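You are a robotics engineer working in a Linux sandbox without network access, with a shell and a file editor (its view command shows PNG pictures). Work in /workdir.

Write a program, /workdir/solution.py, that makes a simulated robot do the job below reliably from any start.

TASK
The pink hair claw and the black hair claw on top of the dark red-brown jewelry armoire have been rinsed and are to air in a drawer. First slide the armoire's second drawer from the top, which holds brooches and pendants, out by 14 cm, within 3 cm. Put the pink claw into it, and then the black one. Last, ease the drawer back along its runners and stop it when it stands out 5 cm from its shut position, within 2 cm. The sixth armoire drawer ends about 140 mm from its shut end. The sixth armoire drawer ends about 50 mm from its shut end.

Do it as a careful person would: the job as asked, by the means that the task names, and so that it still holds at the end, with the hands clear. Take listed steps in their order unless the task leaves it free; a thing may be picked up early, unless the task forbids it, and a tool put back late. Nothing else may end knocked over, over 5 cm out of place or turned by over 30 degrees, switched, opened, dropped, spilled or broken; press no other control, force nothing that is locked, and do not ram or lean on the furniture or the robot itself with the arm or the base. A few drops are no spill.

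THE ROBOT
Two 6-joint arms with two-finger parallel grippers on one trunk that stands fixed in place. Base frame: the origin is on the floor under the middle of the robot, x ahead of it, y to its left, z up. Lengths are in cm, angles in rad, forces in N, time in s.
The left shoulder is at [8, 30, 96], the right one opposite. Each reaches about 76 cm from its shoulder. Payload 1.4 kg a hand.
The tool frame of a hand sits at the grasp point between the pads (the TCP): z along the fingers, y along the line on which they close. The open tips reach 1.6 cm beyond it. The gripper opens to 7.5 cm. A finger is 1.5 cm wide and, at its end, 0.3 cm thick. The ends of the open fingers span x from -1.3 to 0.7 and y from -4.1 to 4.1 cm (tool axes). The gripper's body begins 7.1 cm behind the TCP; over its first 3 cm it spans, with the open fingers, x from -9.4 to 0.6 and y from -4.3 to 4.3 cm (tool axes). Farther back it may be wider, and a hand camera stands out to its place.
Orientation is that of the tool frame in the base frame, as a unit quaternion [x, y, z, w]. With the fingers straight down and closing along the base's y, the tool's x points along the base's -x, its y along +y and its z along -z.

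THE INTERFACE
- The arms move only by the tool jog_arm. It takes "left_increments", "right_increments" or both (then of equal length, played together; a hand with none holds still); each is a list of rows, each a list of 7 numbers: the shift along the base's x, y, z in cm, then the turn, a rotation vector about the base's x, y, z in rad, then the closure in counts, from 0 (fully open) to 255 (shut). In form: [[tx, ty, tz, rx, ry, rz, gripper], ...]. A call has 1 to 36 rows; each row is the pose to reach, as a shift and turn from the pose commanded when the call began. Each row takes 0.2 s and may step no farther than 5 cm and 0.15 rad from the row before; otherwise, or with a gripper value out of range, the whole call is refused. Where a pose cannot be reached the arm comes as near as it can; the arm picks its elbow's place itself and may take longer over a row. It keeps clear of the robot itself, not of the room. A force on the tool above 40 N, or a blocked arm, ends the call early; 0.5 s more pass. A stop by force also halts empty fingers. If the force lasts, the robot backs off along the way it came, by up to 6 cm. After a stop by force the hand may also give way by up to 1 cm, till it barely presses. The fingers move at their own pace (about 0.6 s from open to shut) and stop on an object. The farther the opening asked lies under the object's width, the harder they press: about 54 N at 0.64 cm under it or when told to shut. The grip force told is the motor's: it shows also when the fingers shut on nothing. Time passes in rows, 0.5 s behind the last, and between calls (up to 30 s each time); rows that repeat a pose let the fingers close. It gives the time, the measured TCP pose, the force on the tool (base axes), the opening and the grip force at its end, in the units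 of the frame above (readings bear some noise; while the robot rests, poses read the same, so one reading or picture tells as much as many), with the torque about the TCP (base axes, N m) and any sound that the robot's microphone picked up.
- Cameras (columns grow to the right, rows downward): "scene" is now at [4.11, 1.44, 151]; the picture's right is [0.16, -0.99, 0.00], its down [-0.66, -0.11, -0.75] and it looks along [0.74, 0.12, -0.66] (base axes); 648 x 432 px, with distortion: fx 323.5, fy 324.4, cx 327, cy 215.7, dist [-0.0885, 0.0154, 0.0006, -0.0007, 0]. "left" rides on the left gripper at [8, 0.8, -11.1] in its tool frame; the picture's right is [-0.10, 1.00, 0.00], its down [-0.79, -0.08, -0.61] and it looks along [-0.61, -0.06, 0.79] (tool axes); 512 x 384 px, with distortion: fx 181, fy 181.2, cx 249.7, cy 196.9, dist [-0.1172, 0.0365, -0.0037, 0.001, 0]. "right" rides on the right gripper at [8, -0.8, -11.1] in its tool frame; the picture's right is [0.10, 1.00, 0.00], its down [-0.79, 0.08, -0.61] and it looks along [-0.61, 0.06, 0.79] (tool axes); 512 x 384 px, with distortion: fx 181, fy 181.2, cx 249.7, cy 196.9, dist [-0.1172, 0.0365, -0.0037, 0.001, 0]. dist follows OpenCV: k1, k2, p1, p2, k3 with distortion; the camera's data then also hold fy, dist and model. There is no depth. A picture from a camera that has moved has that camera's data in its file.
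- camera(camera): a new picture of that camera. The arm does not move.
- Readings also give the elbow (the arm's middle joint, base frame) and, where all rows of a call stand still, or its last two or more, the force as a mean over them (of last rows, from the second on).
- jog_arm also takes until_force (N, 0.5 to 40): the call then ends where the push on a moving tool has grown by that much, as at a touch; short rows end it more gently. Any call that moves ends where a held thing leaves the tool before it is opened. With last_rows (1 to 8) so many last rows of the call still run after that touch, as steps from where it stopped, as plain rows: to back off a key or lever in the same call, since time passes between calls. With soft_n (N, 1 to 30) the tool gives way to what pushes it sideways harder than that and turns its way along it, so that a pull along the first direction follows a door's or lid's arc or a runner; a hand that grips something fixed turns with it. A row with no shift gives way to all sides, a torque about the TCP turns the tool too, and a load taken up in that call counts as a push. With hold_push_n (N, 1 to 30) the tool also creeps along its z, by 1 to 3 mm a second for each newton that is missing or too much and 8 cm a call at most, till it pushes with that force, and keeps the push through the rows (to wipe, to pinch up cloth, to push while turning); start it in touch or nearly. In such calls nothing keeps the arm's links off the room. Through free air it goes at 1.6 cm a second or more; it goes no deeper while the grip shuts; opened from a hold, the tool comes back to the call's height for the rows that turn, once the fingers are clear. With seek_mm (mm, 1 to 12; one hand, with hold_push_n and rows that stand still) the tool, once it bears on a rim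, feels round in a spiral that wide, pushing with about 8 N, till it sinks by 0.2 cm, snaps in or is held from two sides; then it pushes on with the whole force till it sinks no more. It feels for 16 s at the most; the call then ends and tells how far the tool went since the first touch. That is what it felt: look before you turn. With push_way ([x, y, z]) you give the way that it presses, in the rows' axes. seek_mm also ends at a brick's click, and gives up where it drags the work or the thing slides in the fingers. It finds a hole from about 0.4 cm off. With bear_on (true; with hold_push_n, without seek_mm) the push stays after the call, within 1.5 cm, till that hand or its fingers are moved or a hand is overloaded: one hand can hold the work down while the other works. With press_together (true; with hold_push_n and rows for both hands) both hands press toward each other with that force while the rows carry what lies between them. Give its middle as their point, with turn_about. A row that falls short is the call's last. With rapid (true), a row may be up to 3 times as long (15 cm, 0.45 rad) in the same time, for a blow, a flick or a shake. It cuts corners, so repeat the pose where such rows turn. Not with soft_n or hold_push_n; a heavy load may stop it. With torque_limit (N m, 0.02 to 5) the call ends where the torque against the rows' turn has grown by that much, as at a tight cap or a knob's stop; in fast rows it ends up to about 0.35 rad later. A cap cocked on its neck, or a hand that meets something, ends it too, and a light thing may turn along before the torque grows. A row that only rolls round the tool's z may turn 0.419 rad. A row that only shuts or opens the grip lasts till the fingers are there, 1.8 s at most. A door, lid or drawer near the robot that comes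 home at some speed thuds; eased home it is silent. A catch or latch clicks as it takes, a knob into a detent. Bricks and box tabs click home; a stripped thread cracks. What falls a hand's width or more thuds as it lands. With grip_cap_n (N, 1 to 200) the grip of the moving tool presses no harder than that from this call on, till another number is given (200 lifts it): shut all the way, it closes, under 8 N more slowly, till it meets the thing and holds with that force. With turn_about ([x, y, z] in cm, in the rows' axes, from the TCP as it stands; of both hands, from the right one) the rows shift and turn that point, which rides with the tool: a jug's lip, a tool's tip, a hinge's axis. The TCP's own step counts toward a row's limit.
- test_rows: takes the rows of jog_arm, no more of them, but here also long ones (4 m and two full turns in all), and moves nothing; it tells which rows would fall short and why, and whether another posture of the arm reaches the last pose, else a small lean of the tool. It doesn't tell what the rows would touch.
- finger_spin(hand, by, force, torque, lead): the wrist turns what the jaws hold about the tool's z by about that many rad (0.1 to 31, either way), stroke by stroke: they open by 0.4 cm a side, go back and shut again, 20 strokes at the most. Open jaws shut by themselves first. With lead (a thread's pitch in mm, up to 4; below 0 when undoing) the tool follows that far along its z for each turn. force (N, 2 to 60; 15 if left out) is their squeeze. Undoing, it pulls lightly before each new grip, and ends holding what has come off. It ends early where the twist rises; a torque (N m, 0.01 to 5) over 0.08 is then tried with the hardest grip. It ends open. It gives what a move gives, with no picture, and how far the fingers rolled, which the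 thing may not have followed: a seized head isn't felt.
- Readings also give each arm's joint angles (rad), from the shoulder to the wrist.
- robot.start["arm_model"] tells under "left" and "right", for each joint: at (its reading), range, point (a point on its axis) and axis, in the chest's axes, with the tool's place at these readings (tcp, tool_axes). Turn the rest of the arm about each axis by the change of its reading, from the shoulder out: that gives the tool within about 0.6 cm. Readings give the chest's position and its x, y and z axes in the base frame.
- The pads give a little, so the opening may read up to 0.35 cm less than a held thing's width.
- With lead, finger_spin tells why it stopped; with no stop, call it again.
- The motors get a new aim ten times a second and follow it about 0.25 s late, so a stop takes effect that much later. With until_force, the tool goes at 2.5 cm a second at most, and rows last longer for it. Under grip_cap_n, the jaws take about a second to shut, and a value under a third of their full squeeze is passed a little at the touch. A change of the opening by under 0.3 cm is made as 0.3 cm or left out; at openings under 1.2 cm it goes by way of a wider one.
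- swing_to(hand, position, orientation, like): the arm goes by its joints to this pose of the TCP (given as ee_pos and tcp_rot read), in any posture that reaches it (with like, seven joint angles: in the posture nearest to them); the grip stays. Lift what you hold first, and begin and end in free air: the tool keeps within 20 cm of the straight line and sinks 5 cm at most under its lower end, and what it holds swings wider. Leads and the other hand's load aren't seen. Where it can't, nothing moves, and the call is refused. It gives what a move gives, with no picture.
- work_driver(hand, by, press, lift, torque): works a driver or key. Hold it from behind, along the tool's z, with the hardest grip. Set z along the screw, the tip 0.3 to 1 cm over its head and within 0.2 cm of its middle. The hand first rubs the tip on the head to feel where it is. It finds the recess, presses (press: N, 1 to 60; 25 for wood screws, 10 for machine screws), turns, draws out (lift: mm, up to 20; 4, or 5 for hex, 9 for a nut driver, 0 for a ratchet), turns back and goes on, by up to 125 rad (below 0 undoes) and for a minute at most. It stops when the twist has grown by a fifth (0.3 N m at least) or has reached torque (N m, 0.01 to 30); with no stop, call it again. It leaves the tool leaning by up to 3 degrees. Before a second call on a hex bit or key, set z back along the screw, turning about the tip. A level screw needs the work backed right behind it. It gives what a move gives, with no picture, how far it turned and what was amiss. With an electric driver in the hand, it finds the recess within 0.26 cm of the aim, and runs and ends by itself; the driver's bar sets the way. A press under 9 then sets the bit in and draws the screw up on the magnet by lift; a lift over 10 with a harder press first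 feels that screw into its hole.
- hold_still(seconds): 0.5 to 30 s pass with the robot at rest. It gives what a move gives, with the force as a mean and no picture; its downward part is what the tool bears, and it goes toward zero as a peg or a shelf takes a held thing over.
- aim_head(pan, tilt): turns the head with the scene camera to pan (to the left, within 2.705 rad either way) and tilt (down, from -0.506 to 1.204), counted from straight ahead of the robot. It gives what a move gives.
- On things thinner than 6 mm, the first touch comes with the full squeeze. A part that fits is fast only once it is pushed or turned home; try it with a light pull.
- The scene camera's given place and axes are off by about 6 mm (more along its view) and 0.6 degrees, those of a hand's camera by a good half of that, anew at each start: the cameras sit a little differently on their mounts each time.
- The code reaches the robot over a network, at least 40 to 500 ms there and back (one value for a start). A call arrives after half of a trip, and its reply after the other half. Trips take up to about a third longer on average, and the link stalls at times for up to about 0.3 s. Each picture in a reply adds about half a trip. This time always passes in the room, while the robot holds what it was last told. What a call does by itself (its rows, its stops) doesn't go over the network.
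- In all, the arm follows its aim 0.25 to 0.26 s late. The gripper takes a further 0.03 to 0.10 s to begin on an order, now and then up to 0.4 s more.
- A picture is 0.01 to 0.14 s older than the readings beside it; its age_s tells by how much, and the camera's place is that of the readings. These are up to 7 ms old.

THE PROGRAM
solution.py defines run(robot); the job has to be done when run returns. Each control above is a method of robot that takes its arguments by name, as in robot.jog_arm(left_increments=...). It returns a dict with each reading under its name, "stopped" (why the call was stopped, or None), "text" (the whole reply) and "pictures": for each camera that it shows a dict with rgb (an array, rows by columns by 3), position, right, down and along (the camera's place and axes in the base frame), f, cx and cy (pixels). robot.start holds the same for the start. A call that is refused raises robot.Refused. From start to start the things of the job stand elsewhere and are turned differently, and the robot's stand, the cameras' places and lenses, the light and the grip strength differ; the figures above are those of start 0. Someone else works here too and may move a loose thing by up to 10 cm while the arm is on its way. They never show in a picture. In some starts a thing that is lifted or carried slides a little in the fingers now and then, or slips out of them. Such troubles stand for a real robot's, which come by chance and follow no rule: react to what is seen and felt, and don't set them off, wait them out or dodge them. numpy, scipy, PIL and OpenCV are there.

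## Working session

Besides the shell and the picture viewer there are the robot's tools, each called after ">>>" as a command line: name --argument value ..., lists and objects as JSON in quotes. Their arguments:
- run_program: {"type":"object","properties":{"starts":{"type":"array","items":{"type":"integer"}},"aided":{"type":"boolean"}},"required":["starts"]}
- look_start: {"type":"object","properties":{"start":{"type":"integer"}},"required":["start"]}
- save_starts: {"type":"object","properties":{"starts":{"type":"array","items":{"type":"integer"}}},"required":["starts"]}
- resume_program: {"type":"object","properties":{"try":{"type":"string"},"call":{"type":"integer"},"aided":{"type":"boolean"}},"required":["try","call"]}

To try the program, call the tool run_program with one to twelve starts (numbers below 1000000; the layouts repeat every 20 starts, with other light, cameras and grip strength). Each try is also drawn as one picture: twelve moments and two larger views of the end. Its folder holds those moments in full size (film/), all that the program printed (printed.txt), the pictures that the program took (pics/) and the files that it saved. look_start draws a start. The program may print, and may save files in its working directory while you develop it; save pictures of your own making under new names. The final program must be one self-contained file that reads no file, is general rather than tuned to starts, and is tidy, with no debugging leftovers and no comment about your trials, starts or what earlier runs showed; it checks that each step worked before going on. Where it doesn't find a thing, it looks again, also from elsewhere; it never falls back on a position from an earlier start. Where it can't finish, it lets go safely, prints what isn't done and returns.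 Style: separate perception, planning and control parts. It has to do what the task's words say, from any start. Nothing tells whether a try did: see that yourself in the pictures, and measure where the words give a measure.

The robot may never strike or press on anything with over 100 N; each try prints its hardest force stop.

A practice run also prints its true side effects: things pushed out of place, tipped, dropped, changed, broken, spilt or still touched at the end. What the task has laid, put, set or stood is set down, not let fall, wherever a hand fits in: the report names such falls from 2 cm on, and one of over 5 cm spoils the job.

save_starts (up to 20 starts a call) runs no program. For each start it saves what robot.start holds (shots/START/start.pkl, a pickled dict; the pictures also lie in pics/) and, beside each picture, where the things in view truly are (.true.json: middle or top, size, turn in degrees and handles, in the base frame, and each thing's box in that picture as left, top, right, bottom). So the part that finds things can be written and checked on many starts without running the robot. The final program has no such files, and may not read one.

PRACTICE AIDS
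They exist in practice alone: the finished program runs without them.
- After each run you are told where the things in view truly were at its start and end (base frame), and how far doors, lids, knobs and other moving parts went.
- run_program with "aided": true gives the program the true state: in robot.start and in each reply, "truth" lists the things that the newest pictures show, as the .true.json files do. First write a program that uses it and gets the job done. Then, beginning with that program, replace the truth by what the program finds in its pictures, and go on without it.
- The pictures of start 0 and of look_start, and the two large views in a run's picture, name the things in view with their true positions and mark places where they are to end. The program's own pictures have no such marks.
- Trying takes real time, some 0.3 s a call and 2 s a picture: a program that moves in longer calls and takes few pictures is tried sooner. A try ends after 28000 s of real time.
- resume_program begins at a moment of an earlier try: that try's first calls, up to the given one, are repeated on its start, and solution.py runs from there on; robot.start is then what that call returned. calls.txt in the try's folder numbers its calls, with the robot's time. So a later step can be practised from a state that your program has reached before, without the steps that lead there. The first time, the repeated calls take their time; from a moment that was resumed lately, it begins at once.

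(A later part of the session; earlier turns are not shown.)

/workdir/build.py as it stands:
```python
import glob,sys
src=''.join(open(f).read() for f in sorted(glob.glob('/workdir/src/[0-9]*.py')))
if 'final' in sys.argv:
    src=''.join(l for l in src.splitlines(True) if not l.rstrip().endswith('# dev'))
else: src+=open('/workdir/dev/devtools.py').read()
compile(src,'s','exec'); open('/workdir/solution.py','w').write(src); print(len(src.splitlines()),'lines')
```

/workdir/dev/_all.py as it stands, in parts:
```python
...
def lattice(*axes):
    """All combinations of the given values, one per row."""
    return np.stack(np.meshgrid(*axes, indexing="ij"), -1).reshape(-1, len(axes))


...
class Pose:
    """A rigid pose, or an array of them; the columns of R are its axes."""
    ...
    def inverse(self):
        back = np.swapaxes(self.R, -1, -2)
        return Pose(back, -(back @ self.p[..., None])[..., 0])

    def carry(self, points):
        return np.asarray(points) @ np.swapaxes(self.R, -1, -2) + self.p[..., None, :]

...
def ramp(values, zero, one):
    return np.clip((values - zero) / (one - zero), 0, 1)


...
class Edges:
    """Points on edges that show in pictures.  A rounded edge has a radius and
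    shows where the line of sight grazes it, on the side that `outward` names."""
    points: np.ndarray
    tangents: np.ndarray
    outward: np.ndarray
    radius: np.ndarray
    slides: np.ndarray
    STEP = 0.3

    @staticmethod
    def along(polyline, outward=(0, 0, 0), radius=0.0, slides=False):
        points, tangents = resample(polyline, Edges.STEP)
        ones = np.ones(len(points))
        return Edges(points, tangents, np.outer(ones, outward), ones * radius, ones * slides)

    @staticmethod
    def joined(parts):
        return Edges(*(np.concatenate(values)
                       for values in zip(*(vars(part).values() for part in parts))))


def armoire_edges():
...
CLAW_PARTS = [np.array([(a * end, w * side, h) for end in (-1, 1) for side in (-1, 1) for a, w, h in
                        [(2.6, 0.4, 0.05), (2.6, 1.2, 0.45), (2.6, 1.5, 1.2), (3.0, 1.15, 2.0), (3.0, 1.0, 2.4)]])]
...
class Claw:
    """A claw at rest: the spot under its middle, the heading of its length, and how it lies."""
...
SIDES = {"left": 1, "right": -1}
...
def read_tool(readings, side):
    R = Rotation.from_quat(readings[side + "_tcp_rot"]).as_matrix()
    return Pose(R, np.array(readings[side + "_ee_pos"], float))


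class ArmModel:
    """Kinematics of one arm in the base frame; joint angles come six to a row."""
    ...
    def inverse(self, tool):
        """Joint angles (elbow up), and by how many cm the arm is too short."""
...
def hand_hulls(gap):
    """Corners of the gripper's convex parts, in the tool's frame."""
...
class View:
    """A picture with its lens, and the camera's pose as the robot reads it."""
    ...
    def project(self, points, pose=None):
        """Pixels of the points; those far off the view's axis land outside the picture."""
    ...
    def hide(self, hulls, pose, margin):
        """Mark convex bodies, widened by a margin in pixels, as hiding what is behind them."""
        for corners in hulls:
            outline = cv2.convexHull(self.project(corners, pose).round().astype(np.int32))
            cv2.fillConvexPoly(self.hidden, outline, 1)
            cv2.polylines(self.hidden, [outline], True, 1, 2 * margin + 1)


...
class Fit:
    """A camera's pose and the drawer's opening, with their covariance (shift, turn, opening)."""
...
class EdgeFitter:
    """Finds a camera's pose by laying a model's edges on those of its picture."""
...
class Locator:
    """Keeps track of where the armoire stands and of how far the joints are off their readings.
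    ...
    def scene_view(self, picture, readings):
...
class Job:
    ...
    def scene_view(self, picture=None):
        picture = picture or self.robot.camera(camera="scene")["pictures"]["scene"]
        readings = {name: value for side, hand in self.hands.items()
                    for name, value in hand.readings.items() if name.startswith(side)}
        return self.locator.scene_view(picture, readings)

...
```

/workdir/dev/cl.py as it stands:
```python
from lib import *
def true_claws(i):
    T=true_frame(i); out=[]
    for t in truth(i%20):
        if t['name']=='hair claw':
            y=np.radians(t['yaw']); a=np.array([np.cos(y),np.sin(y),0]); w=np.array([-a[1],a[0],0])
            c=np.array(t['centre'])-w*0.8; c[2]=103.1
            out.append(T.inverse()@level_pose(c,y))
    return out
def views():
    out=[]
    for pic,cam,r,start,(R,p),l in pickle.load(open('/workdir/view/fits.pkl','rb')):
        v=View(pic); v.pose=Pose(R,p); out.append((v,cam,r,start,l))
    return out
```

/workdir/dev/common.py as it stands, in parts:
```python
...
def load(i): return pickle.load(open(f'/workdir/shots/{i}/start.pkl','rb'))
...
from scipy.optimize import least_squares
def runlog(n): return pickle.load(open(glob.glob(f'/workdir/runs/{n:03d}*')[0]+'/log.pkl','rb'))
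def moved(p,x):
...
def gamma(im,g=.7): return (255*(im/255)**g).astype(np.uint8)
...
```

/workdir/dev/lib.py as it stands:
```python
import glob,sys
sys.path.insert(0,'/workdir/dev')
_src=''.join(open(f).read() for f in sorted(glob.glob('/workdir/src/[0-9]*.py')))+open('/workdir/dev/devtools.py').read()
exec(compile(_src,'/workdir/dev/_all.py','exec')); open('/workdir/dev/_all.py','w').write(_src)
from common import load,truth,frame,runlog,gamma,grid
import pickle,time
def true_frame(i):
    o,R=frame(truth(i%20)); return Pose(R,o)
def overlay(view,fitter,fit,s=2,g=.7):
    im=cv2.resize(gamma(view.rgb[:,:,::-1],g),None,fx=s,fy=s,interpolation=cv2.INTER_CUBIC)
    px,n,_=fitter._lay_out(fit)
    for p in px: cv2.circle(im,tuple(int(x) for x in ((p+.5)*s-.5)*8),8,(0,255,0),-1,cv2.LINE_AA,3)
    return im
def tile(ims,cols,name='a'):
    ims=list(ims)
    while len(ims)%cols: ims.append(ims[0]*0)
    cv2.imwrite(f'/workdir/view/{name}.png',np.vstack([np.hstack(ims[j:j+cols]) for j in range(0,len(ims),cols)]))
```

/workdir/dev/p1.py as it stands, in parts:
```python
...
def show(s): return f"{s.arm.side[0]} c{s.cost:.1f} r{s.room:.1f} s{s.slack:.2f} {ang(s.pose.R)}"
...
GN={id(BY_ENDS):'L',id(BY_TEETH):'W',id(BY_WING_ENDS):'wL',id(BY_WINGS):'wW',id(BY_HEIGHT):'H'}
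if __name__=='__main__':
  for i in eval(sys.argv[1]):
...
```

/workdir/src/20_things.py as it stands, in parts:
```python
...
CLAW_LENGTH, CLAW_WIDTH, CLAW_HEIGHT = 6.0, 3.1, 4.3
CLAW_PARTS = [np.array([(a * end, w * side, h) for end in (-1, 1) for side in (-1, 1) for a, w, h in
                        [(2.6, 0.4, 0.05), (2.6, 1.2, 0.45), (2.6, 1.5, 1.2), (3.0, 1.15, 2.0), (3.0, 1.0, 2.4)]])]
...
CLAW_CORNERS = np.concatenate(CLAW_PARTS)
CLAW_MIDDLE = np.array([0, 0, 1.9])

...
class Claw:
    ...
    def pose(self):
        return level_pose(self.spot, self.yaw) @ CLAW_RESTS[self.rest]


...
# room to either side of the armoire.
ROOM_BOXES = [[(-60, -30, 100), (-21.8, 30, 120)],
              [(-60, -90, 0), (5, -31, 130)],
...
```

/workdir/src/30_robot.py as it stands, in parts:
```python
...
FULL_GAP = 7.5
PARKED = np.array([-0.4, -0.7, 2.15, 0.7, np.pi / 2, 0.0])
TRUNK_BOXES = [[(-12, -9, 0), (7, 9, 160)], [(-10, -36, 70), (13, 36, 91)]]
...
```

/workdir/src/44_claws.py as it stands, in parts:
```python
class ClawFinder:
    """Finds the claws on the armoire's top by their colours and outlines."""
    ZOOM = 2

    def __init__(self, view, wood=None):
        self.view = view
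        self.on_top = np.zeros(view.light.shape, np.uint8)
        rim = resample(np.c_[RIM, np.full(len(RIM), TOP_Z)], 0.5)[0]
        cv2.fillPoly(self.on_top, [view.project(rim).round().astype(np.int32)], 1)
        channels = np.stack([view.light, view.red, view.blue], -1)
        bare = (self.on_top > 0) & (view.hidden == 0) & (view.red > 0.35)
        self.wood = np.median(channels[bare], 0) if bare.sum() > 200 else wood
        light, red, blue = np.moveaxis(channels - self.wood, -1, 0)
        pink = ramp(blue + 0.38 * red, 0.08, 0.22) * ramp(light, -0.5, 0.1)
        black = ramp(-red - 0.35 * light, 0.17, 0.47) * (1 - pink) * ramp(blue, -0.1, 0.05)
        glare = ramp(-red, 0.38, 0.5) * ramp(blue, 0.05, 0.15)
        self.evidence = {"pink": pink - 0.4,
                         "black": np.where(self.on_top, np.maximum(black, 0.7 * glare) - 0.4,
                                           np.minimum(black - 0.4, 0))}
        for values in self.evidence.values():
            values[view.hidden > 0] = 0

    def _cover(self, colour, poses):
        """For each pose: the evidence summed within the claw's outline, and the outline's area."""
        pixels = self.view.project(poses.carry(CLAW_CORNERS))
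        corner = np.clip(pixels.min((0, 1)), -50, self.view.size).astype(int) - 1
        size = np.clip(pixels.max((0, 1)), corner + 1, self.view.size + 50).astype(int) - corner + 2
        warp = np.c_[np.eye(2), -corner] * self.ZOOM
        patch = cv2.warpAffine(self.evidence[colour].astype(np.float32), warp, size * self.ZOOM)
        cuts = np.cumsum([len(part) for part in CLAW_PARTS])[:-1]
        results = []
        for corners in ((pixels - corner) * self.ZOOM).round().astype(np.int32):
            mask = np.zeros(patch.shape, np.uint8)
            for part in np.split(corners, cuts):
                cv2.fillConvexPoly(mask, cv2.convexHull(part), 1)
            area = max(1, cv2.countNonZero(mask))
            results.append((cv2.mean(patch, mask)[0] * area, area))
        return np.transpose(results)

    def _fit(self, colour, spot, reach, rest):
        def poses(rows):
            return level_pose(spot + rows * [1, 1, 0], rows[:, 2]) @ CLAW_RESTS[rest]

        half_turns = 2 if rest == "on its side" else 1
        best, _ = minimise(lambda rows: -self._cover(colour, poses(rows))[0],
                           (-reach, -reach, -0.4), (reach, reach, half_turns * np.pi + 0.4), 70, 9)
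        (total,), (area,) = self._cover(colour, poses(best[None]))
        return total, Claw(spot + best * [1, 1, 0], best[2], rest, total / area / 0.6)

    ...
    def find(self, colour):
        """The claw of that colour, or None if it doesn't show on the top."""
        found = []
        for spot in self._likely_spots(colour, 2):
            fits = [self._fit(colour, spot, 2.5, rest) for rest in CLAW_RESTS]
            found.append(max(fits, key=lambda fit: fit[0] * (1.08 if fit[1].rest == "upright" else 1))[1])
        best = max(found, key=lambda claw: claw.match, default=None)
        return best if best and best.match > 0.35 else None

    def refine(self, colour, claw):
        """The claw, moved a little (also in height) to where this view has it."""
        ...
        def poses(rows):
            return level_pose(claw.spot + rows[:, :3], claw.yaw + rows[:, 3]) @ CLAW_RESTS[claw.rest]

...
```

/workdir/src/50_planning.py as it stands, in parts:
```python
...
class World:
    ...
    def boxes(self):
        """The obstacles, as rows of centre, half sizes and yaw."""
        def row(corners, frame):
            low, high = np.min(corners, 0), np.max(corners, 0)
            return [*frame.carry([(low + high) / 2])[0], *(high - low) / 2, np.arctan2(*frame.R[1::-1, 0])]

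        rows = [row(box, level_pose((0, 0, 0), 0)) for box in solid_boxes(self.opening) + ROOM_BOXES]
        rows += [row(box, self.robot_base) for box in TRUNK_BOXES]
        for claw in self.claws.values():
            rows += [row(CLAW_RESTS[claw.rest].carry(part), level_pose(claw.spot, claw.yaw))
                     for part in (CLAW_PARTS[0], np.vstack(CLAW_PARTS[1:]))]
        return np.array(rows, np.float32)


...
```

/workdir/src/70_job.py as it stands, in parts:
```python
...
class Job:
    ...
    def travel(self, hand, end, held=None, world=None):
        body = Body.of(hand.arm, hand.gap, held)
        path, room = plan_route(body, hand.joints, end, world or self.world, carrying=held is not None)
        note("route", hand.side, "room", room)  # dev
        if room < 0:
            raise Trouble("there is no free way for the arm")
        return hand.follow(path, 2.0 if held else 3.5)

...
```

View /workdir/view/a.png

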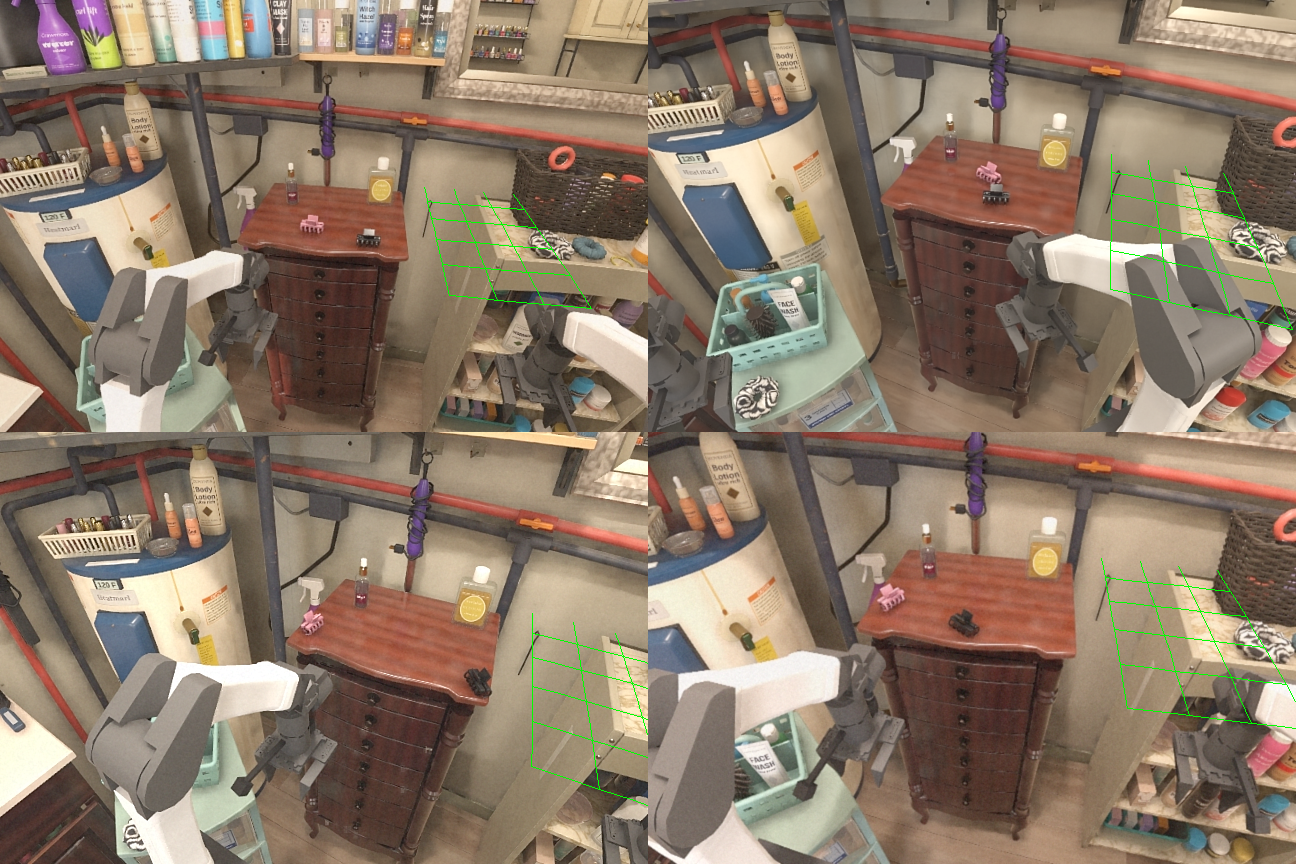

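```bash
cd /workdir && python3 - <<'E'
s=open('src/20_things.py').read()
a=s.index('ROOM_BOXES = ')
s=s[:a]+'''ROOM_BOXES = [[(-60, -31, 100), (-21.8, 21, 120)],
              [(-60, -90, 0), (5, -31, 130)],
              [(-60, -90, 0), (36, -30, 90)],
              [(-60, 44, 0), (0, 110, 107)],
              [(-60, 50, 0), (-15, 110, 130)]]
'''
open('src/20_things.py','w').write(s)
s=open('src/30_robot.py').read()
s=s.replace("PARKED = np.array([-0.4, -0.7, 2.15, 0.7, np.pi / 2, 0.0])","PARKED = np.array([-0.45, -0.6, 1.6, 1.25, np.pi / 2, 0.0])")
open('src/30_robot.py','w').write(s)
E
export OMP_NUM_THREADS=1 OPENBLAS_NUM_THREADS=1; cd dev; (python3 fake.py "(0,2,3,7)" > ../view/p1a.txt &  python3 fake.py "(8,9,12,1)" > ../view/p1b.txt; wait); cat ../view/p1a.txt ../view/p1b.txt | tr -d "',"; cd ..; python3 build.py
```

```text
0 (l 3.1 3.1 6.0) (r -0.0 0.0 6.0) (knob l c1.4 r1.2 s0.13 p80 az168  6.0 0.38) 3.4 (p 3 5.3 2.6 3.3 zmax 109 sup 0.2) (b 7 4.6 2.1 2.5 zmax 110 sup -0.2) 20
2 (l 6.0 6.0 6.0) (r -0.5 0.0 6.0) (knob l c0.6 r1.2 s0.24 p81 az177  6.0 0.43) 6.0 (p 14 4.6 2.5 3.5 zmax 109 sup -0.4) (b 7 4.0 2.3 2.9 zmax 108 sup 1.1) 21
3 (l 1.0 1.0 6.0) (r 0.2 0.2 6.0) (knob l c0.6 r1.2 s0.27 p80 az-179 6.0 0.54) 2.2 (p 12 3.0 2.2 3.5 zmax 109 sup 0.8) (b 4 5.0 2.2 4.6 zmax 109 sup 2.7) 16
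7 (l 6.0 6.0 6.0) (r 1.0 1.0 6.0) (knob l c1.2 r1.2 s0.18 p80 az-168 3.9 0.44) 1.2 (p 3 4.5 2.5 4.3 zmax 109 sup 2.1) (b 5 4.8 2.3 3.1 zmax 108 sup -0.3) 13
8 (l 0.1 0.1 6.0) (r 1.3 1.3 6.0) (knob l c0.8 r1.2 s0.17 p80 az-178 6.0 0.44) 1.7 (p 6 3.9 1.9 1.8 zmax 109 sup 4.9) (b 3 5.2 2.7 2.1 zmax 110 sup 2.3) 17
9 (l 3.9 3.9 6.0) (r 0.3 0.3 6.0) (knob l c0.5 r1.2 s0.27 p82 az-180 6.0 0.58) 6.0 (p 27 3.2 0.0 4.4 zmax 110 sup -0.6) (b 7 4.7 2.2 3.5 zmax 108 sup 1.3) 13
12 (l 2.6 2.6 6.0) (r 0.2 0.2 6.0) (knob l c0.6 r1.2 s0.27 p80 az-180 6.0 0.55) 4.0 (p 4 5.1 2.2 3.0 zmax 109 sup -0.5) (b 4 4.9 2.4 4.6 zmax 108 sup 3.6) 13
1 (l 6.0 6.0 6.0) (r 6.0 6.0 6.0) (knob l c0.6 r1.2 s0.28 p81 az-179 5.4 0.45) 3.5 (p 7 4.7 2.2 3.5 zmax 109 sup 1.0) (b 11 5.8 2.2 5.6 zmax 110 sup 0.4) 13
1511 lines
```

```bash
cd /workdir && sed -i 's/        if room < 0:$/        if room < -0.7:/' src/70_job.py && python3 build.py
```

```text
1511 lines
```

>>> run_program --starts '[10]' --aided true

```text
start 10: the program ran to its end; ended at 278 s after 95 calls; force stops 0; side effects: none; picture: runs/007_start10/film.png
truly, at the start (base frame, cm): sixth armoire drawer middle [66.4, 28.5, 86.4], slid to 0.0 (shut 0.0, open 20.0); hair claw middle [56.4, 47.2, 105.2], turned 4.0 degrees; hair claw middle [63.7, 13.2, 105.2], turned -17.0 degrees; deodorant stick cap middle [64.2, -32.9, 82.1], turned -98.0 degrees; body mist bottle cap middle [64.0, -40.8, 79.9], turned -90.0 degrees; deodorant stick middle [64.2, -32.9, 74.7], turned -98.0 degrees; body mist bottle middle [64.0, -40.8, 73.0], turned -90.0 degrees; scrunchie middle [68.3, -31.2, 104.1]; face wash tube middle [29.8, 62.7, 81.7], turned -60.0 degrees; antacid bottle middle [65.0, -46.4, 74.4], turned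 -100.0 degrees; pink hair claw jaw middle [56.6, 45.5, 104.4], turned to -0.0 degrees (shut 0.0, open 45.0); toner bottle cap middle [65.5, -53.5, 84.0], turned -90.0 degrees; glass dish middle [68.0, -23.3, 68.7], turned -90.0 degrees; foot soak box middle [73.0, -39.3, 75.9], turned -96.0 degrees; top armoire drawer middle [67.5, 28.6, 93.9], slid to 0.0 (shut 0.0, open 20.0); fifth armoire drawer middle [66.4, 28.5, 77.0], slid to 0.0 (shut 0.0, open 20.0)
truly, at the end (base frame, cm): sixth armoire drawer middle [50.7, 27.4, 86.4], slid to 15.78 (shut 0.0, open 20.0); hair claw middle [56.4, 47.2, 105.2], turned 4.0 degrees; sixth armoire drawer tray top [56.2, 27.9, 84.1], turned -86.0 degrees; hair claw middle [63.7, 13.2, 105.2], turned -17.0 degrees; pink hair claw jaw middle [56.6, 45.5, 104.4], turned to -0.0 degrees (shut 0.0, open 45.0); brooch middle [47.1, 36.5, 84.5], turned 141.0 degrees; pendant middle [47.8, 27.6, 84.5], turned -161.0 degrees; face wash tube middle [29.8, 62.7, 81.7], turned -60.0 degrees
truly, parts that move: sixth armoire drawer slides from 0 (shut) to 200 (open) mm: 0 at the start, 0 to 157.8 on the way, 157.8 at the end; pink hair claw jaw turns from 0 (shut) to 45 (open) degrees: -0 at the start, -0 to -0 on the way, -0 at the end; top armoire drawer slides from 0 (shut) to 200 (open) mm: 0 at the start, 0 to 0 on the way, 0 at the end; fifth armoire drawer slides from 0 (shut) to 200 (open) mm: 0 at the start, 0 to 0 on the way, 0 at the end; black hair claw jaw turns from 0 (shut) to 45 (open) degrees: -0 at the start, -0 to -0 on the way, -0 at the end; armoire lid turns from 0 (shut) to 88 (open) degrees: -0 at the start, -0 to -0 on the way, -0 at the end; fourth armoire drawer slides from 0 (shut) to 200 (open) mm: 0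 at the start, 0 to 0 on the way, 0 at the end; third armoire drawer slides from 0 (shut) to 200 (open) mm: 0 at the start, 0 to 0 on the way, 0 at the end
Not done: the pink claw can't be held
calls 95 wall 452
```

```bash
cd /workdir && cut -c1-220 runs/007_start10/notes.txt | head -75
```

```text
[0] mount left [-0.31 -0.03  0.07] 0.88
[0] mount right [-0.21  0.25 -0.1 ] 0.93
[0] discover 0.71 0.91 281
[1] route left room 6.00
[2]   jog l 12 [-6.09  8.77 29.04] -> [ 27.52 -12.86 117.43] F [ 0. -2. -3.] gap 7.50 0.00 
[2] route right room 1.40
[3]   jog r 13 [-15.29  -8.85  29.07] -> [ 32.83  64.68 117.57] F [ 0. -0.  1.] gap 7.50 0.00 
[4] scene 0.80 437 opening 0.20 0.18
[4] claw pink Claw(spot=array([ -4.98, -18.55, 103.1 ]), yaw=3.189181212402706, rest='upright', match=0.8138282266876548)
[4] claw black Claw(spot=array([ -9.85,  15.88, 103.1 ]), yaw=-0.1888446440781102, rest='upright', match=0.6695575697484326)
[4] knob plans ['l c1.8 r1.2 s0.18 p78 az-159 y60 at[ 0.4 -0.1 87.7]', 'r c2.7 r1.1 s0.30 p81 az-147 y74 at[ 0.5  0.  87.8]']
[5]   jog l 2 [0. 0. 0.] -> [ 27.52 -12.86 117.48] F [ 1. -2. -2.] gap 4.40 0.10 
[5] route left room 3.82
[6]   jog l 17 [ 18.52 -15.15 -27.64] -> [10.01  3.62 90.13] F [0. 0. 3.] gap 4.40 0.00 
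[7] hand left 0.82 665 tcp moved [ 0.93 -0.69  0.78  3.29  3.14  2.12] opening 0.08 dq [-0.25 -0.93  0.26 -1.83  1.55  2.39]
[8]   jog l 7 [ 6.5   1.99 -2.5 ] -> [ 4.73  1.37 88.33] F [-4.  0.  2.] gap 4.40 0.20 
[9] hand left 0.84 715 tcp moved [ 0.17  0.3  -0.18 -0.06 -0.19  0.01] opening 0.07 dq [ 0.35 -0.86  0.57 -1.76  2.14  2.74]
[10]   jog l 5 [1.96 0.96 0.12] -> [ 2.77  0.96 88.63] F [-2.  1.  1.] gap 4.40 0.10 
[11]   jog l 3 [-0.12  0.11 -0.34] -> [ 2.8   0.79 88.27] F [-2. -0.  0.] gap 4.40 0.00 
[12]   jog l 8 [ 2.41  1.08 -0.57] -> [ 0.56 -0.18 87.64] F [-3. -1.  3.] gap 4.40 0.10 
[13]   jog l 6 [0. 0. 0.] -> [ 0.51 -0.31 87.82] F [-5.  0.  3.] gap 2.03 59.50 
[14]   jog l 22 [-15.31  -1.12   0.2 ] -> [14.81 -0.04 87.71] F [ 7.  4. -0.] gap 2.03 59.20 
[15] hand left 0.82 578 tcp moved [-0.04 -0.13  0.01 -0.33  0.12  0.32] opening 13.76 dq [ 0.51 -0.43  0.21 -1.89  2.79  2.53]
[16]   jog l 5 [-1.64 -0.11  0.01] -> [16.41 -0.15 87.69] F [7. 3. 0.] gap 2.03 59.10 
[17]   jog l 4 [ 0.82  0.06 -0.01] -> [16.36 -0.29 87.68] F [-2.  2.  0.] gap 2.03 58.50 
[18]   jog l 2 [0. 0. 0.] -> [16.41 -0.34 87.58] F [-2.  1. -1.] gap 4.45 0.00 
[19]   jog l 10 [-6.39 -2.71  1.42] -> [22.83  1.88 88.63] F [ 2.  2. -5.] gap 4.45 0.30 
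[19] route left room 0.54
[20]   jog l 16 [-6.69 14.71 29.52] -> [ 27.99 -13.92 117.93] F [ 1. -0. -2.] gap 4.45 0.20 
[21] scene 0.89 347 opening 15.93 0.17
[22] scene 0.90 345 opening 15.93 0.15
[22] claw pink Claw(spot=array([ -5.09, -18.71, 103.1 ]), yaw=3.155187006858303, rest='upright', match=0.8136974974942681)
[22] claw black Claw(spot=array([ -9.82,  15.98, 103.1 ]), yaw=-0.2758508719149549, rest='upright', match=0.667139999749699)
[22] transfer pink False 3.10 l c2.3 r0.6 s0.12 p43 az-179 y0 at[ -4.2 -18.7 105.2] l c0.8 r1.5 s0.96 p37 az177 y-2 at[ 4.  -7.3 86.9]
[23]   jog l 2 [0. 0. 0.] -> [ 28.04 -13.93 118.07] F [ 1. -1. -0.] gap 7.50 0.00 
[23] route left room 5.07
[24]   jog l 11 [27.05  6.81 -6.2 ] -> [  0.73 -18.49 112.28] F [4. 2. 4.] gap 7.50 0.10 
[25] hand left 0.81 292 tcp moved [ 0.33 -0.31  0.13  0.68 -0.29  0.44] opening 15.93 dq [ 0.09 -0.35 -0.48 -0.88  2.47  3.02]
[25] refined [-0.1  -0.07  0.17] 0.32 0.44
[26]   jog l 6 [ 0.76 -0.07 -2.44] -> [ -0.03 -18.81 109.29] F [6. 3. 4.] gap 7.50 0.00 
[27]   jog l 3 [-0.28 -0.14  0.7 ] -> [  0.21 -18.57 110.  ] F [6. 3. 4.] gap 7.50 0.10 
[28] hand left 0.80 295 tcp moved [-0.    0.07 -0.14  0.34 -0.42  0.12] opening 15.93 dq [ 0.23 -0.11 -0.74 -0.43  2.53  3.39]
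[28] refined [-0.02 -0.08  0.05] 0.59 0.28
[28] route left room 3.68
[29]   jog l 11 [-27.64  -6.6    8.21] -> [ 28.29 -13.79 118.88] F [ 1. -1. -1.] gap 7.50 0.00 
[30] scene 0.89 351 opening 15.94 0.15
[30] claw pink Claw(spot=array([ -5.02, -18.71, 103.1 ]), yaw=3.1650329072450236, rest='upright', match=0.8200008731057328)
[30] claw black Claw(spot=array([ -9.63,  15.88, 103.1 ]), yaw=-0.27073122312459247, rest='upright', match=0.6664961494779035)
[30] transfer pink False 3.10 l c2.2 r0.6 s0.12 p42 az-178 y0 at[ -4.1 -18.7 105.2] l c2.8 r1.4 s0.95 p42 az133 y22 at[ 1.5  7.9 87. ]
[31]   jog l 2 [0. 0. 0.] -> [ 28.3  -13.78 118.84] F [ 0. -1.  1.] gap 7.50 0.00 
[31] route left room 5.05
[32]   jog l 11 [27.35  6.81 -6.87] -> [  0.98 -18.59 111.88] F [-9. -4. -8.] gap 7.50 0.00 
[33] hand left 0.80 291 tcp moved [-0.07 -0.03  0.14 -0.31  0.28 -0.23] opening 15.94 dq [ 0.27 -0.13 -0.91 -0.55  2.58  3.11]
[33] refined [-0.08 -0.07  0.15] 0.12 0.43
[34]   jog l 5 [ 0.58 -0.   -2.01] -> [ -0.12 -18.66 109.53] F [6. 2. 5.] gap 7.50 0.10 
[35]   jog l 3 [-0.39 -0.1   0.5 ] -> [  0.14 -18.62 109.76] F [5. 2. 4.] gap 7.50 0.10 
[36]   jog l 3 [-0.14 -0.04  0.28] -> [  0.25 -18.58 110.07] F [8. 4. 6.] gap 7.50 0.00 
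[37] hand left 0.81 295 tcp moved [-0.02  0.01 -0.21  0.34 -0.29  0.07] opening 15.94 dq [ 0.24  0.1  -0.89 -0.46  2.43  3.32]
[37] refined [-0.06 -0.1   0.11] -0.56 0.33
[38]   jog l 7 [ 2.33  0.33 -2.46] -> [ -1.75 -18.69 108.42] F [-3. -0. -0.] gap 7.50 0.10 
[39]   jog l 4 [ 0.38  0.05 -1.  ] -> [ -2.14 -18.76 107.44] F [0. 1. 1.] gap 7.50 0.00 
[40] hand left 0.69 290 tcp moved [ 0.13 -0.05  0.02  0.05 -0.05 -0.1 ] opening 15.94 dq [ 0.05 -0.13 -0.63 -0.4   2.2   3.11]
[40] refined [-0.11 -0.09  0.03] -0.63 0.02
[40] route left room 2.19
[41]   jog l 12 [-29.83  -7.01  10.58] -> [ 28.   -13.68 117.82] F [0. 0. 2.] gap 7.50 0.00 
[42] scene 0.88 347 opening 15.93 0.15
[42] claw pink Claw(spot=array([ -4.96, -18.65, 103.1 ]), yaw=3.1531649232133563, rest='upright', match=0.8219030796038159)
[42] claw black Claw(spot=array([ -9.85,  15.87, 103.1 ]), yaw=-0.2556361314867553, rest='upright', match=0.6729261829578348)
[42] transfer pink False 3.10 l c2.2 r0.6 s0.11 p42 az-179 y0 at[ -4.  -18.6 105.2] l c0.9 r1.5 s0.99 p37 az177 y-2 at[ 4.1 -7.3 86.9]
[43]   jog l 2 [0. 0. 0.] -> [ 28.02 -13.68 117.78] F [1. 0. 1.] gap 7.50 0.10 
[43] route left room 5.05
[44]   jog l 11 [27.22  6.89 -5.67] -> [  0.93 -18.93 111.91] F [-8. -2. -6.] gap 7.50 0.10 
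[45] hand left 0.81 289 tcp moved [-0.09 -0.02  0.19 -0.38  0.37  0.02] opening 15.93 dq [ 0.15 -0.23 -0.74 -0.64  2.46  3.04]
[45] refined [-0.13 -0.15  0.17] -0.42 0.42
[46]   jog l 5 [ 0.69 -0.18 -1.9 ] -> [ -0.37 -18.74 109.65] F [10.  6.  7.] gap 7.50 0.00 
```

```bash
cd /workdir && cat > dev/show.py <<'E'
from lib import *
def runfile(n): return pickle.load(open(glob.glob(f'/workdir/runs/{int(n):03d}*')[0]+'/log.pkl','rb'))
def kept_view(L,k):
    pic=list(L['calls'][k['call']][2]['pictures'].values())[0]; v=View(pic); v.pose=Pose(*k['pose'])
    v.hidden=np.unpackbits(k['hidden'])[:v.hidden.size].reshape(v.hidden.shape); return v
def draw(L,call,s=1.5,g=.75):
    ks=[k for k in L['kept'] if k['call']==call-1]
    if not ks: return cv2.resize(gamma(list(L['calls'][call-1][2]['pictures'].values())[0]['rgb'][:,:,::-1],g),(int(512*s),int(384*s)))
    k=ks[0]; v=kept_view(L,k)
    if k['fit']: im=overlay(v,EdgeFitter(v,armoire_edges(),sight_blockers),Fit(v.pose,k['fit']['opening'],None),s,g)
    else: im=cv2.resize(gamma(v.rgb[:,:,::-1],g),None,fx=s,fy=s)
    for k2 in ks:
        if 'claw' in k2:
            v.pose=Pose(*k2['pose']); C=Claw(**k2['claw']).pose
            for p in CLAW_PARTS: cv2.polylines(im,[cv2.convexHull(((v.project(C.carry(p))+.5)*s).astype(np.int32))],True,(0,255,255),1)
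    for c in cv2.findContours(v.hidden,cv2.RETR_LIST,cv2.CHAIN_APPROX_SIMPLE)[0]: cv2.polylines(im,[(c*s).astype(np.int32)],True,(255,100,0),1)
    if k['kind']=='scene':
        c=(v.project(np.array([[-5,0,97.]]))[0]*s).astype(int); im=cv2.resize(cv2.getRectSubPix(im,(int(300*s),int(225*s)),tuple(map(float,c))),(int(512*s),int(384*s)))
    cv2.putText(im,str(call),(3,18),0,.6,(0,255,255),2); return im
if __name__=='__main__':
    L=runfile(sys.argv[1]); calls=eval(sys.argv[2]); cols=int(sys.argv[3]) if len(sys.argv)>3 else 2
    tile([draw(L,c,1.5 if cols==2 else 1.) for c in calls],cols)
E
python3 dev/show.py 7 "(25,28,40,15)"
```

```text
(no output)
```

View /workdir/view/a.png

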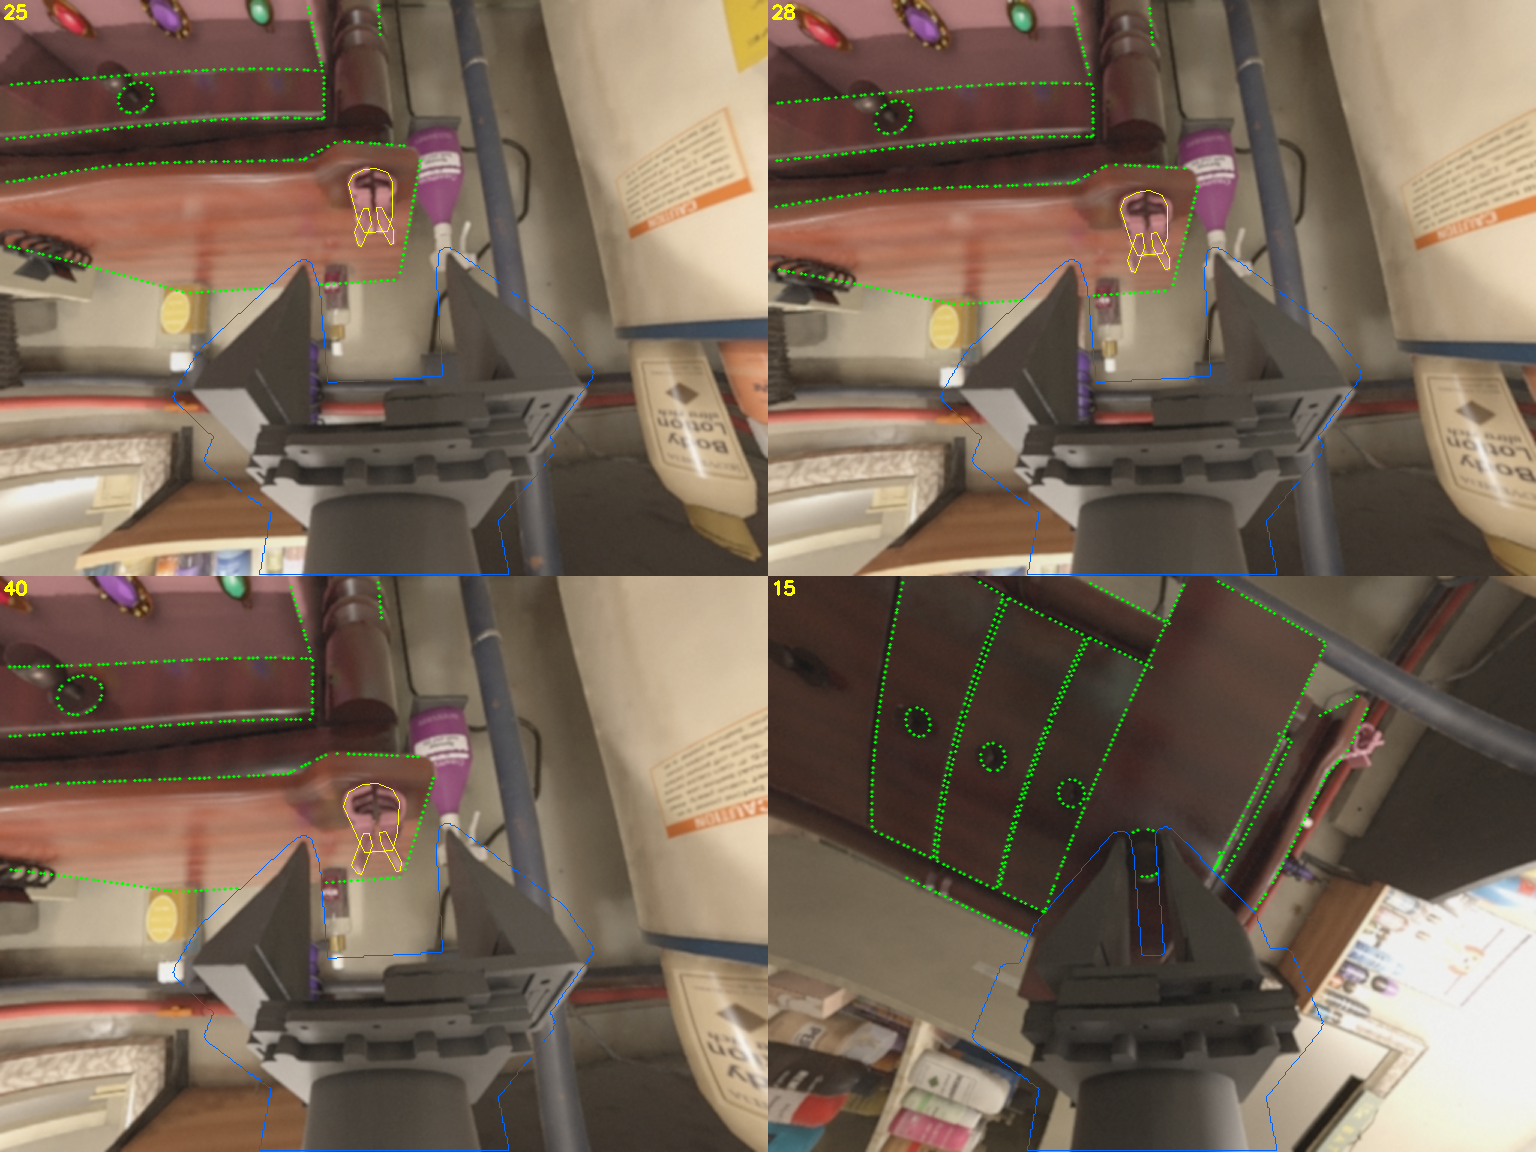

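```bash
cd /workdir && python3 - <<'E'
s=open('src/20_things.py').read()
a=s.index('CLAW_PARTS = '); b=s.index('CLAW_MIDDLE = ')
s=s[:a]+'''CLAW_BARS = [lattice((-3, 3), (0.15 * side, 1.15 * side), (1.95, 2.4)) for side in (-1, 1)]
CLAW_WINGS = [np.array([(a, w * side, h) for a in (-1.3, 1.3)
                        for w, h in [(0.3, 2.4), (0.65, 2.4), (1.4, 4.2), (1.15, 4.3)]]) for side in (-1, 1)]
CLAW_TEETH = np.array([[(a + 0.3 * side, w * side, h)
                        for w, h in [(1.0, 2.0), (1.35, 1.35), (1.15, 0.65), (0.15, 0.2)]]
                       for side in (-1, 1) for a in np.linspace(-2.4, 2.4, 5)])
TOOTH_THICKNESS = 0.4
CLAW_PARTS = [np.array([(a * end, w * side, h) for end in (-1, 1) for side in (-1, 1) for a, w, h in
                        [(2.8, 0.4, 0), (2.8, 1.3, 0.5), (2.8, 1.55, 1.3), (3, 1.15, 2.4)]]),
              np.vstack(CLAW_WINGS)]
CLAW_CORNERS = np.vstack(CLAW_PARTS)
'''+s[b:]
open('src/20_things.py','w').write(s)
s=open('src/50_planning.py').read()
s=s.replace("for part in (CLAW_PARTS[0], np.vstack(CLAW_PARTS[1:]))]","for part in CLAW_PARTS]")
open('src/50_planning.py','w').write(s)
s=open('src/44_claws.py').read()
s=s.replace("ramp(blue + 0.38 * red, 0.08, 0.22) * ramp(light, -0.5, 0.1)","ramp(blue + 0.38 * red, 0.08, 0.2) * ramp(light, -1.2, -0.6)")
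a=s.index("        pixels = self.view.project(poses.carry(CLAW_CORNERS))"); b=s.index("    def _fit(")
s=s[:a]+'''        view = self.view
        pixels = view.project(poses.carry(np.vstack([*CLAW_BARS, *CLAW_WINGS, *CLAW_TEETH])))
        corner = np.clip(pixels.min((0, 1)), -50, view.size).astype(int) - 4
        size = np.clip(pixels.max((0, 1)), corner + 1, view.size + 50).astype(int) - corner + 8
        scale = view.focal[0] / max(3.0, (poses.p.mean(0) - view.pose.p) @ view.pose.R[:, 2])
        zoom = self.PIXELS_PER_CM / scale
        warp = np.c_[np.eye(2), -corner] * zoom
        patch = cv2.warpAffine(self.evidence[colour].astype(np.float32), warp, (size * zoom).astype(int))
        results = []
        for points in ((pixels - corner) * zoom).round().astype(np.int32):
            mask = np.zeros(patch.shape, np.uint8)
            for slab in points[:32].reshape(4, 8, 2):
                cv2.fillConvexPoly(mask, cv2.convexHull(slab), 1)
            cv2.polylines(mask, points[32:].reshape(-1, 4, 2), False, 1, int(TOOTH_THICKNESS * self.PIXELS_PER_CM))
            area = max(1, cv2.countNonZero(mask))
            results.append((cv2.mean(patch, mask)[0] * area, area))
        return np.transpose(results) / self.PIXELS_PER_CM ** 2

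'''+s[b:]
s=s.replace("    ZOOM = 2\n","    PIXELS_PER_CM = 12\n")
open('src/44_claws.py','w').write(s)
s=open('dev/show.py').read()
s=s.replace("for p in CLAW_PARTS: cv2","cv2.polylines(im,((v.project(C.carry(CLAW_TEETH.reshape(-1,3)))+.5)*s).astype(np.int32).reshape(-1,4,2),False,(0,255,255),1)\n            for p in CLAW_BARS+CLAW_WINGS: cv2")
open('dev/show.py','w').write(s)
E
cat > dev/t6.py <<'E'
from cl import *
from show import *
E=[]
for k,(v,cam,r,start,l) in enumerate(views()):
    loc=Locator.__new__(Locator); loc.models={h:ArmModel(h,start) for h in SIDES}; loc.mounts={h:read_tool(start,h).inverse()@View(start['pictures'][h]).read_pose for h in SIDES}
    if cam=='scene':
        pic=pickle.load(open('/workdir/view/fits.pkl','rb'))[k][0]; v.hidden=loc.scene_view(pic,r).hidden
    else: v.hide(hand_hulls(7.5),loc.mounts[cam],3)
    t=time.time(); F=ClawFinder(v); line=f'{k} {cam[0]}{l}: '
    for col,C in zip(('pink','black'),true_claws(l)):
        yaw=np.arctan2(C.R[1,0],C.R[0,0]); c=F.find(col) if cam=='scene' else F.refine(col,Claw(C.p-[.5,0,0],yaw))
        if c is None: line+=' | None'; continue
        dy=(np.degrees(c.yaw-yaw)+90)%180-90
        line+=f' | {(c.spot-C.p+[.5,0,0]).round(2)} {dy:.0f} {c.rest[:4]} {c.match:.2f}'
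        if cam=='scene': E.append([*(c.spot-C.p)[:2],dy,c.match,c.rest=='upright'])
    if k>19: print(line,round(time.time()-t,1))
E=np.array(E); print(len(E),E.mean(0),E.std(0),E.min(0),E.max(0))
L=runfile(7); C=true_claws(10)[0]
for k in L['kept']:
    if k['kind']=='claw' and k['call']<41:
        v=kept_view(L,k); c=ClawFinder(v).refine('pink',Claw(C.p-[.5,0,0],np.pi)); print(k['call']+1,c.spot-C.p+[.5,0,0],round(np.degrees(c.yaw)),round(c.match,2))
E
python3 dev/t6.py
```

```text
20 r13:  | [ 0.09  0.15 -0.13] 3 upri 0.96 | [ 0.16 -0.11 -0.12] -1 upri 0.62 0.2
21 r13:  | [ 0.21  0.25 -0.1 ] -2 upri 0.95 | [ 0.2  -0.07 -0.09] -2 upri 0.23 0.2
22 r13:  | [ 0.19  0.37 -0.39] -0 upri 0.95 | [ 0.17 -0.03 -0.37] -0 upri 0.62 0.2
23 r13:  | [ 0.1   0.34 -0.49] -5 upri 0.90 | [-0.05  0.16 -0.37] -3 upri 0.59 0.2
24 r13:  | [ 0.07  0.16 -0.26] -2 upri 0.95 | [ 0.05 -0.05 -0.12] -3 upri 0.24 0.2
25 r13:  | [ 0.15  0.23 -0.07] -3 upri 0.18 | [ 0.1   0.12 -0.34] 1 upri 0.74 0.1
26 r13:  | [ 0.19  0.11 -0.11] 2 upri 0.17 | [ 0.19  0.05 -0.31] 0 upri 0.72 0.2
27 s13:  | [ 0.27 -0.13  0.  ] -7 upri 0.88 | [ 0.25 -0.01  0.  ] 1 upri 0.72 1.2
40 [-0.71 -0.41  2.61  0.8   1.  ] [ 2.89  3.53 13.83  0.13  0.  ] [-18.73 -22.44 -12.92   0.37   1.  ] [ 0.1   0.4  79.7   0.97  1.  ]
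25 [-0.01 -0.07  0.01] 179 0.91
28 [ 0.11 -0.08 -0.17] 180 0.82
33 [ 0.08 -0.1  -0.01] 178 0.9
37 [ 0.14 -0.13 -0.1 ] 180 0.85
40 [ 0.15 -0.19 -0.19] 178 0.64
```

```bash
cd /workdir && sed -i 's/best.match > 0.35/best.match > 0.45/' src/44_claws.py && sed -i 's/if k>19: print/if "None" in line or (cam=="scene" and np.abs(np.array(E)[-2:,:2]+[.5,0]).max()>.6): print/' dev/t6.py && python3 dev/t6.py | head -8; python3 build.py
```

```text
6 s6:  | [0.21 0.11 0.  ] -7 upri 0.95 | None 1.1
11 s11:  | [0.35 0.23 0.  ] 7 upri 0.95 | None 0.8
13 s13:  | None | [0.21 0.04 0.  ] -0 upri 0.66 1.1
14 s14:  | [0.6  0.17 0.  ] -10 upri 0.92 | [0.3  0.11 0.  ] 8 upri 0.78 1.2
39 [-0.25  0.15  0.64  0.82  1.  ] [0.16 0.15 6.32 0.11 0.  ] [ -0.69  -0.3  -12.92   0.62   1.  ] [ 0.1   0.4  12.07  0.97  1.  ]
25 [-0.01 -0.07  0.01] 179 0.91
28 [ 0.11 -0.08 -0.17] 180 0.82
33 [ 0.08 -0.1  -0.01] 178 0.9
1520 lines
```

>>> run_program --starts '[10,13]' --aided true

```text
start 10: the program ran to its end; ended at 250 s after 97 calls; force stops 0; side effects: none; picture: runs/008_start10/film.png
truly, at the start (base frame, cm): sixth armoire drawer middle [66.4, 28.5, 86.4], slid to 0.0 (shut 0.0, open 20.0); hair claw middle [56.4, 47.2, 105.2], turned 4.0 degrees; hair claw middle [63.7, 13.2, 105.2], turned -17.0 degrees; deodorant stick cap middle [64.2, -32.9, 82.1], turned -98.0 degrees; body mist bottle cap middle [64.0, -40.8, 79.9], turned -90.0 degrees; deodorant stick middle [64.2, -32.9, 74.7], turned -98.0 degrees; body mist bottle middle [64.0, -40.8, 73.0], turned -90.0 degrees; scrunchie middle [68.3, -31.2, 104.1]; face wash tube middle [29.8, 62.7, 81.7], turned -60.0 degrees; antacid bottle middle [65.0, -46.4, 74.4], turned -100.0 degrees; pink hair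 claw jaw middle [56.6, 45.5, 104.4], turned to -0.0 degrees (shut 0.0, open 45.0); toner bottle cap middle [65.5, -53.5, 84.0], turned -90.0 degrees; glass dish middle [68.0, -23.3, 68.7], turned -90.0 degrees; foot soak box middle [73.0, -39.3, 75.9], turned -96.0 degrees; top armoire drawer middle [67.5, 28.6, 93.9], slid to 0.0 (shut 0.0, open 20.0); fifth armoire drawer middle [66.4, 28.5, 77.0], slid to 0.0 (shut 0.0, open 20.0)
truly, at the end (base frame, cm): sixth armoire drawer middle [61.5, 28.2, 86.4], slid to 4.94 (shut 0.0, open 20.0); hair claw middle [60.3, 35.8, 86.9], turned 5.0 degrees; hair claw middle [61.4, 23.0, 86.5], turned 8.0 degrees; face wash tube middle [29.8, 62.7, 81.7], turned -60.0 degrees
truly, parts that move: sixth armoire drawer slides from 0 (shut) to 200 (open) mm: 0 at the start, 0 to 157.4 on the way, 49.4 at the end; pink hair claw jaw turns from 0 (shut) to 45 (open) degrees: -0 at the start, -0 to -0 on the way, -0 at the end; top armoire drawer slides from 0 (shut) to 200 (open) mm: 0 at the start, 0 to 0 on the way, 0 at the end; fifth armoire drawer slides from 0 (shut) to 200 (open) mm: 0 at the start, 0 to 0 on the way, 0 at the end; black hair claw jaw turns from 0 (shut) to 45 (open) degrees: -0 at the start, -0 to -0 on the way, -0 at the end; armoire lid turns from 0 (shut) to 88 (open) degrees: -0 at the start, -0 to -0 on the way, -0 at the end; fourth armoire drawer slides from 0 (shut) to 200 (open) mm: 0 at the start, 0 to 0 on the way, 0 at the end; third armoire drawer slides from 0 (shut) to 200 (open) mm: 0 at the start, 0 to 0 on the way, 0 at the end
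calls 97 wall 481

start 13: the program ran to its end; ended at 103 s after 39 calls; force stops 0; side effects: claw was dropped, not set down; hair claw was let fall 21 cm into its place; picture: runs/008_start13/film.png
truly, at the start (base frame, cm): sixth armoire drawer middle [60.1, -26.8, 86.4], slid to 0.0 (shut 0.0, open 20.0); hair claw middle [47.7, -29.6, 105.2], turned 79.0 degrees; hair claw middle [61.9, -22.0, 105.2], turned 30.0 degrees; scrunchie middle [45.4, 34.6, 73.6]; round hairbrush middle [58.6, 30.7, 79.2], turned -135.0 degrees; witch hazel bottle cap middle [58.6, 37.3, 82.2], turned -105.0 degrees; face wash tube middle [58.3, 23.3, 81.7], turned -105.0 degrees; witch hazel bottle middle [58.6, 37.3, 77.5], turned -105.0 degrees; pink hair claw jaw middle [49.4, -29.9, 104.4], turned to -0.0 degrees (shut 0.0, open 45.0); shower caddy middle [63.1, 29.0, 80.7], turned -93.0 degrees; blue lotion bottle pump middle [67.9, 29.2, 86.8], slid to -0.0 (shut 0.0, open 1.2); green bubble bath bottle flip top middle [67.5, 21.8, 83.0], turned to -0.0 degrees (shut 0.0, open 150.0); micellar water bottle cap middle [68.5, 36.2, 83.6], turned -105.0 degrees; lotion bottle middle [67.9, 28.8, 78.3], turned -93.0 degrees; bubble bath bottle middle [67.6, 21.8, 77.5], turned -93.0 degrees; micellar water bottle middle [68.5, 36.2, 78.3], turned -105.0 degrees
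truly, at the end (base frame, cm): sixth armoire drawer middle [48.6, -16.8, 86.4], slid to 15.28 (shut 0.0, open 20.0); sixth armoire drawer tray top [52.8, -20.3, 84.1], turned -131.0 degrees; hair claw middle [61.9, -22.0, 105.2], turned 30.0 degrees; scrunchie middle [19.1, -70.4, 104.1]; cologne bottle cap middle [61.1, -47.3, 116.6], turned -127.0 degrees; cologne bottle middle [61.1, -47.3, 110.0], turned -127.0 degrees; brooch middle [40.5, -21.6, 84.5], turned 92.0 degrees; pink hair claw jaw middle [42.0, -18.9, 86.5], turned to -0.0 degrees (shut 0.0, open 45.0); pendant middle [47.2, -27.2, 84.5], turned 148.0 degrees; black hair claw jaw middle [62.7, -23.4, 104.4], turned to -0.0 degrees (shut 0.0, open 45.0); armoire lid middle [64.3, -30.7, 102.2], turned to -0.0 degrees (shut 0.0, open 88.0); back scrubber middle [28.3, -82.7, 114.5], turned -125.0 degrees
truly, parts that move: sixth armoire drawer slides from 0 (shut) to 200 (open) mm: 0 at the start, 0 to 152.8 on the way, 152.8 at the end; pink hair claw jaw turns from 0 (shut) to 45 (open) degrees: -0 at the start, -0 to -0 on the way, -0 at the end; blue lotion bottle pump slides from 0 (shut) to 12 (open) mm: -0 at the start, -0 to -0 on the way, -0 at the end; green bubble bath bottle flip top turns from 0 (shut) to 150 (open) degrees: -0 at the start, -0 to -0 on the way, -0 at the end; top armoire drawer slides from 0 (shut) to 200 (open) mm: 0 at the start, 0 to 0 on the way, 0 at the end; fifth armoire drawer slides from 0 (shut) to 200 (open) mm: 0 at the start, 0 to 0 on the way, 0 at the end; black hair claw jaw turns from 0 (shut) to 45 (open) degrees: -0 at the start, -0 to -0 on the way, -0 at the end; fourth armoire drawer slides from 0 (shut) to 200 (open) mm: 0 at the start, 0 to 0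 on the way, 0 at the end
Not done: the pink claw is not to be seen
calls 39 wall 208
```

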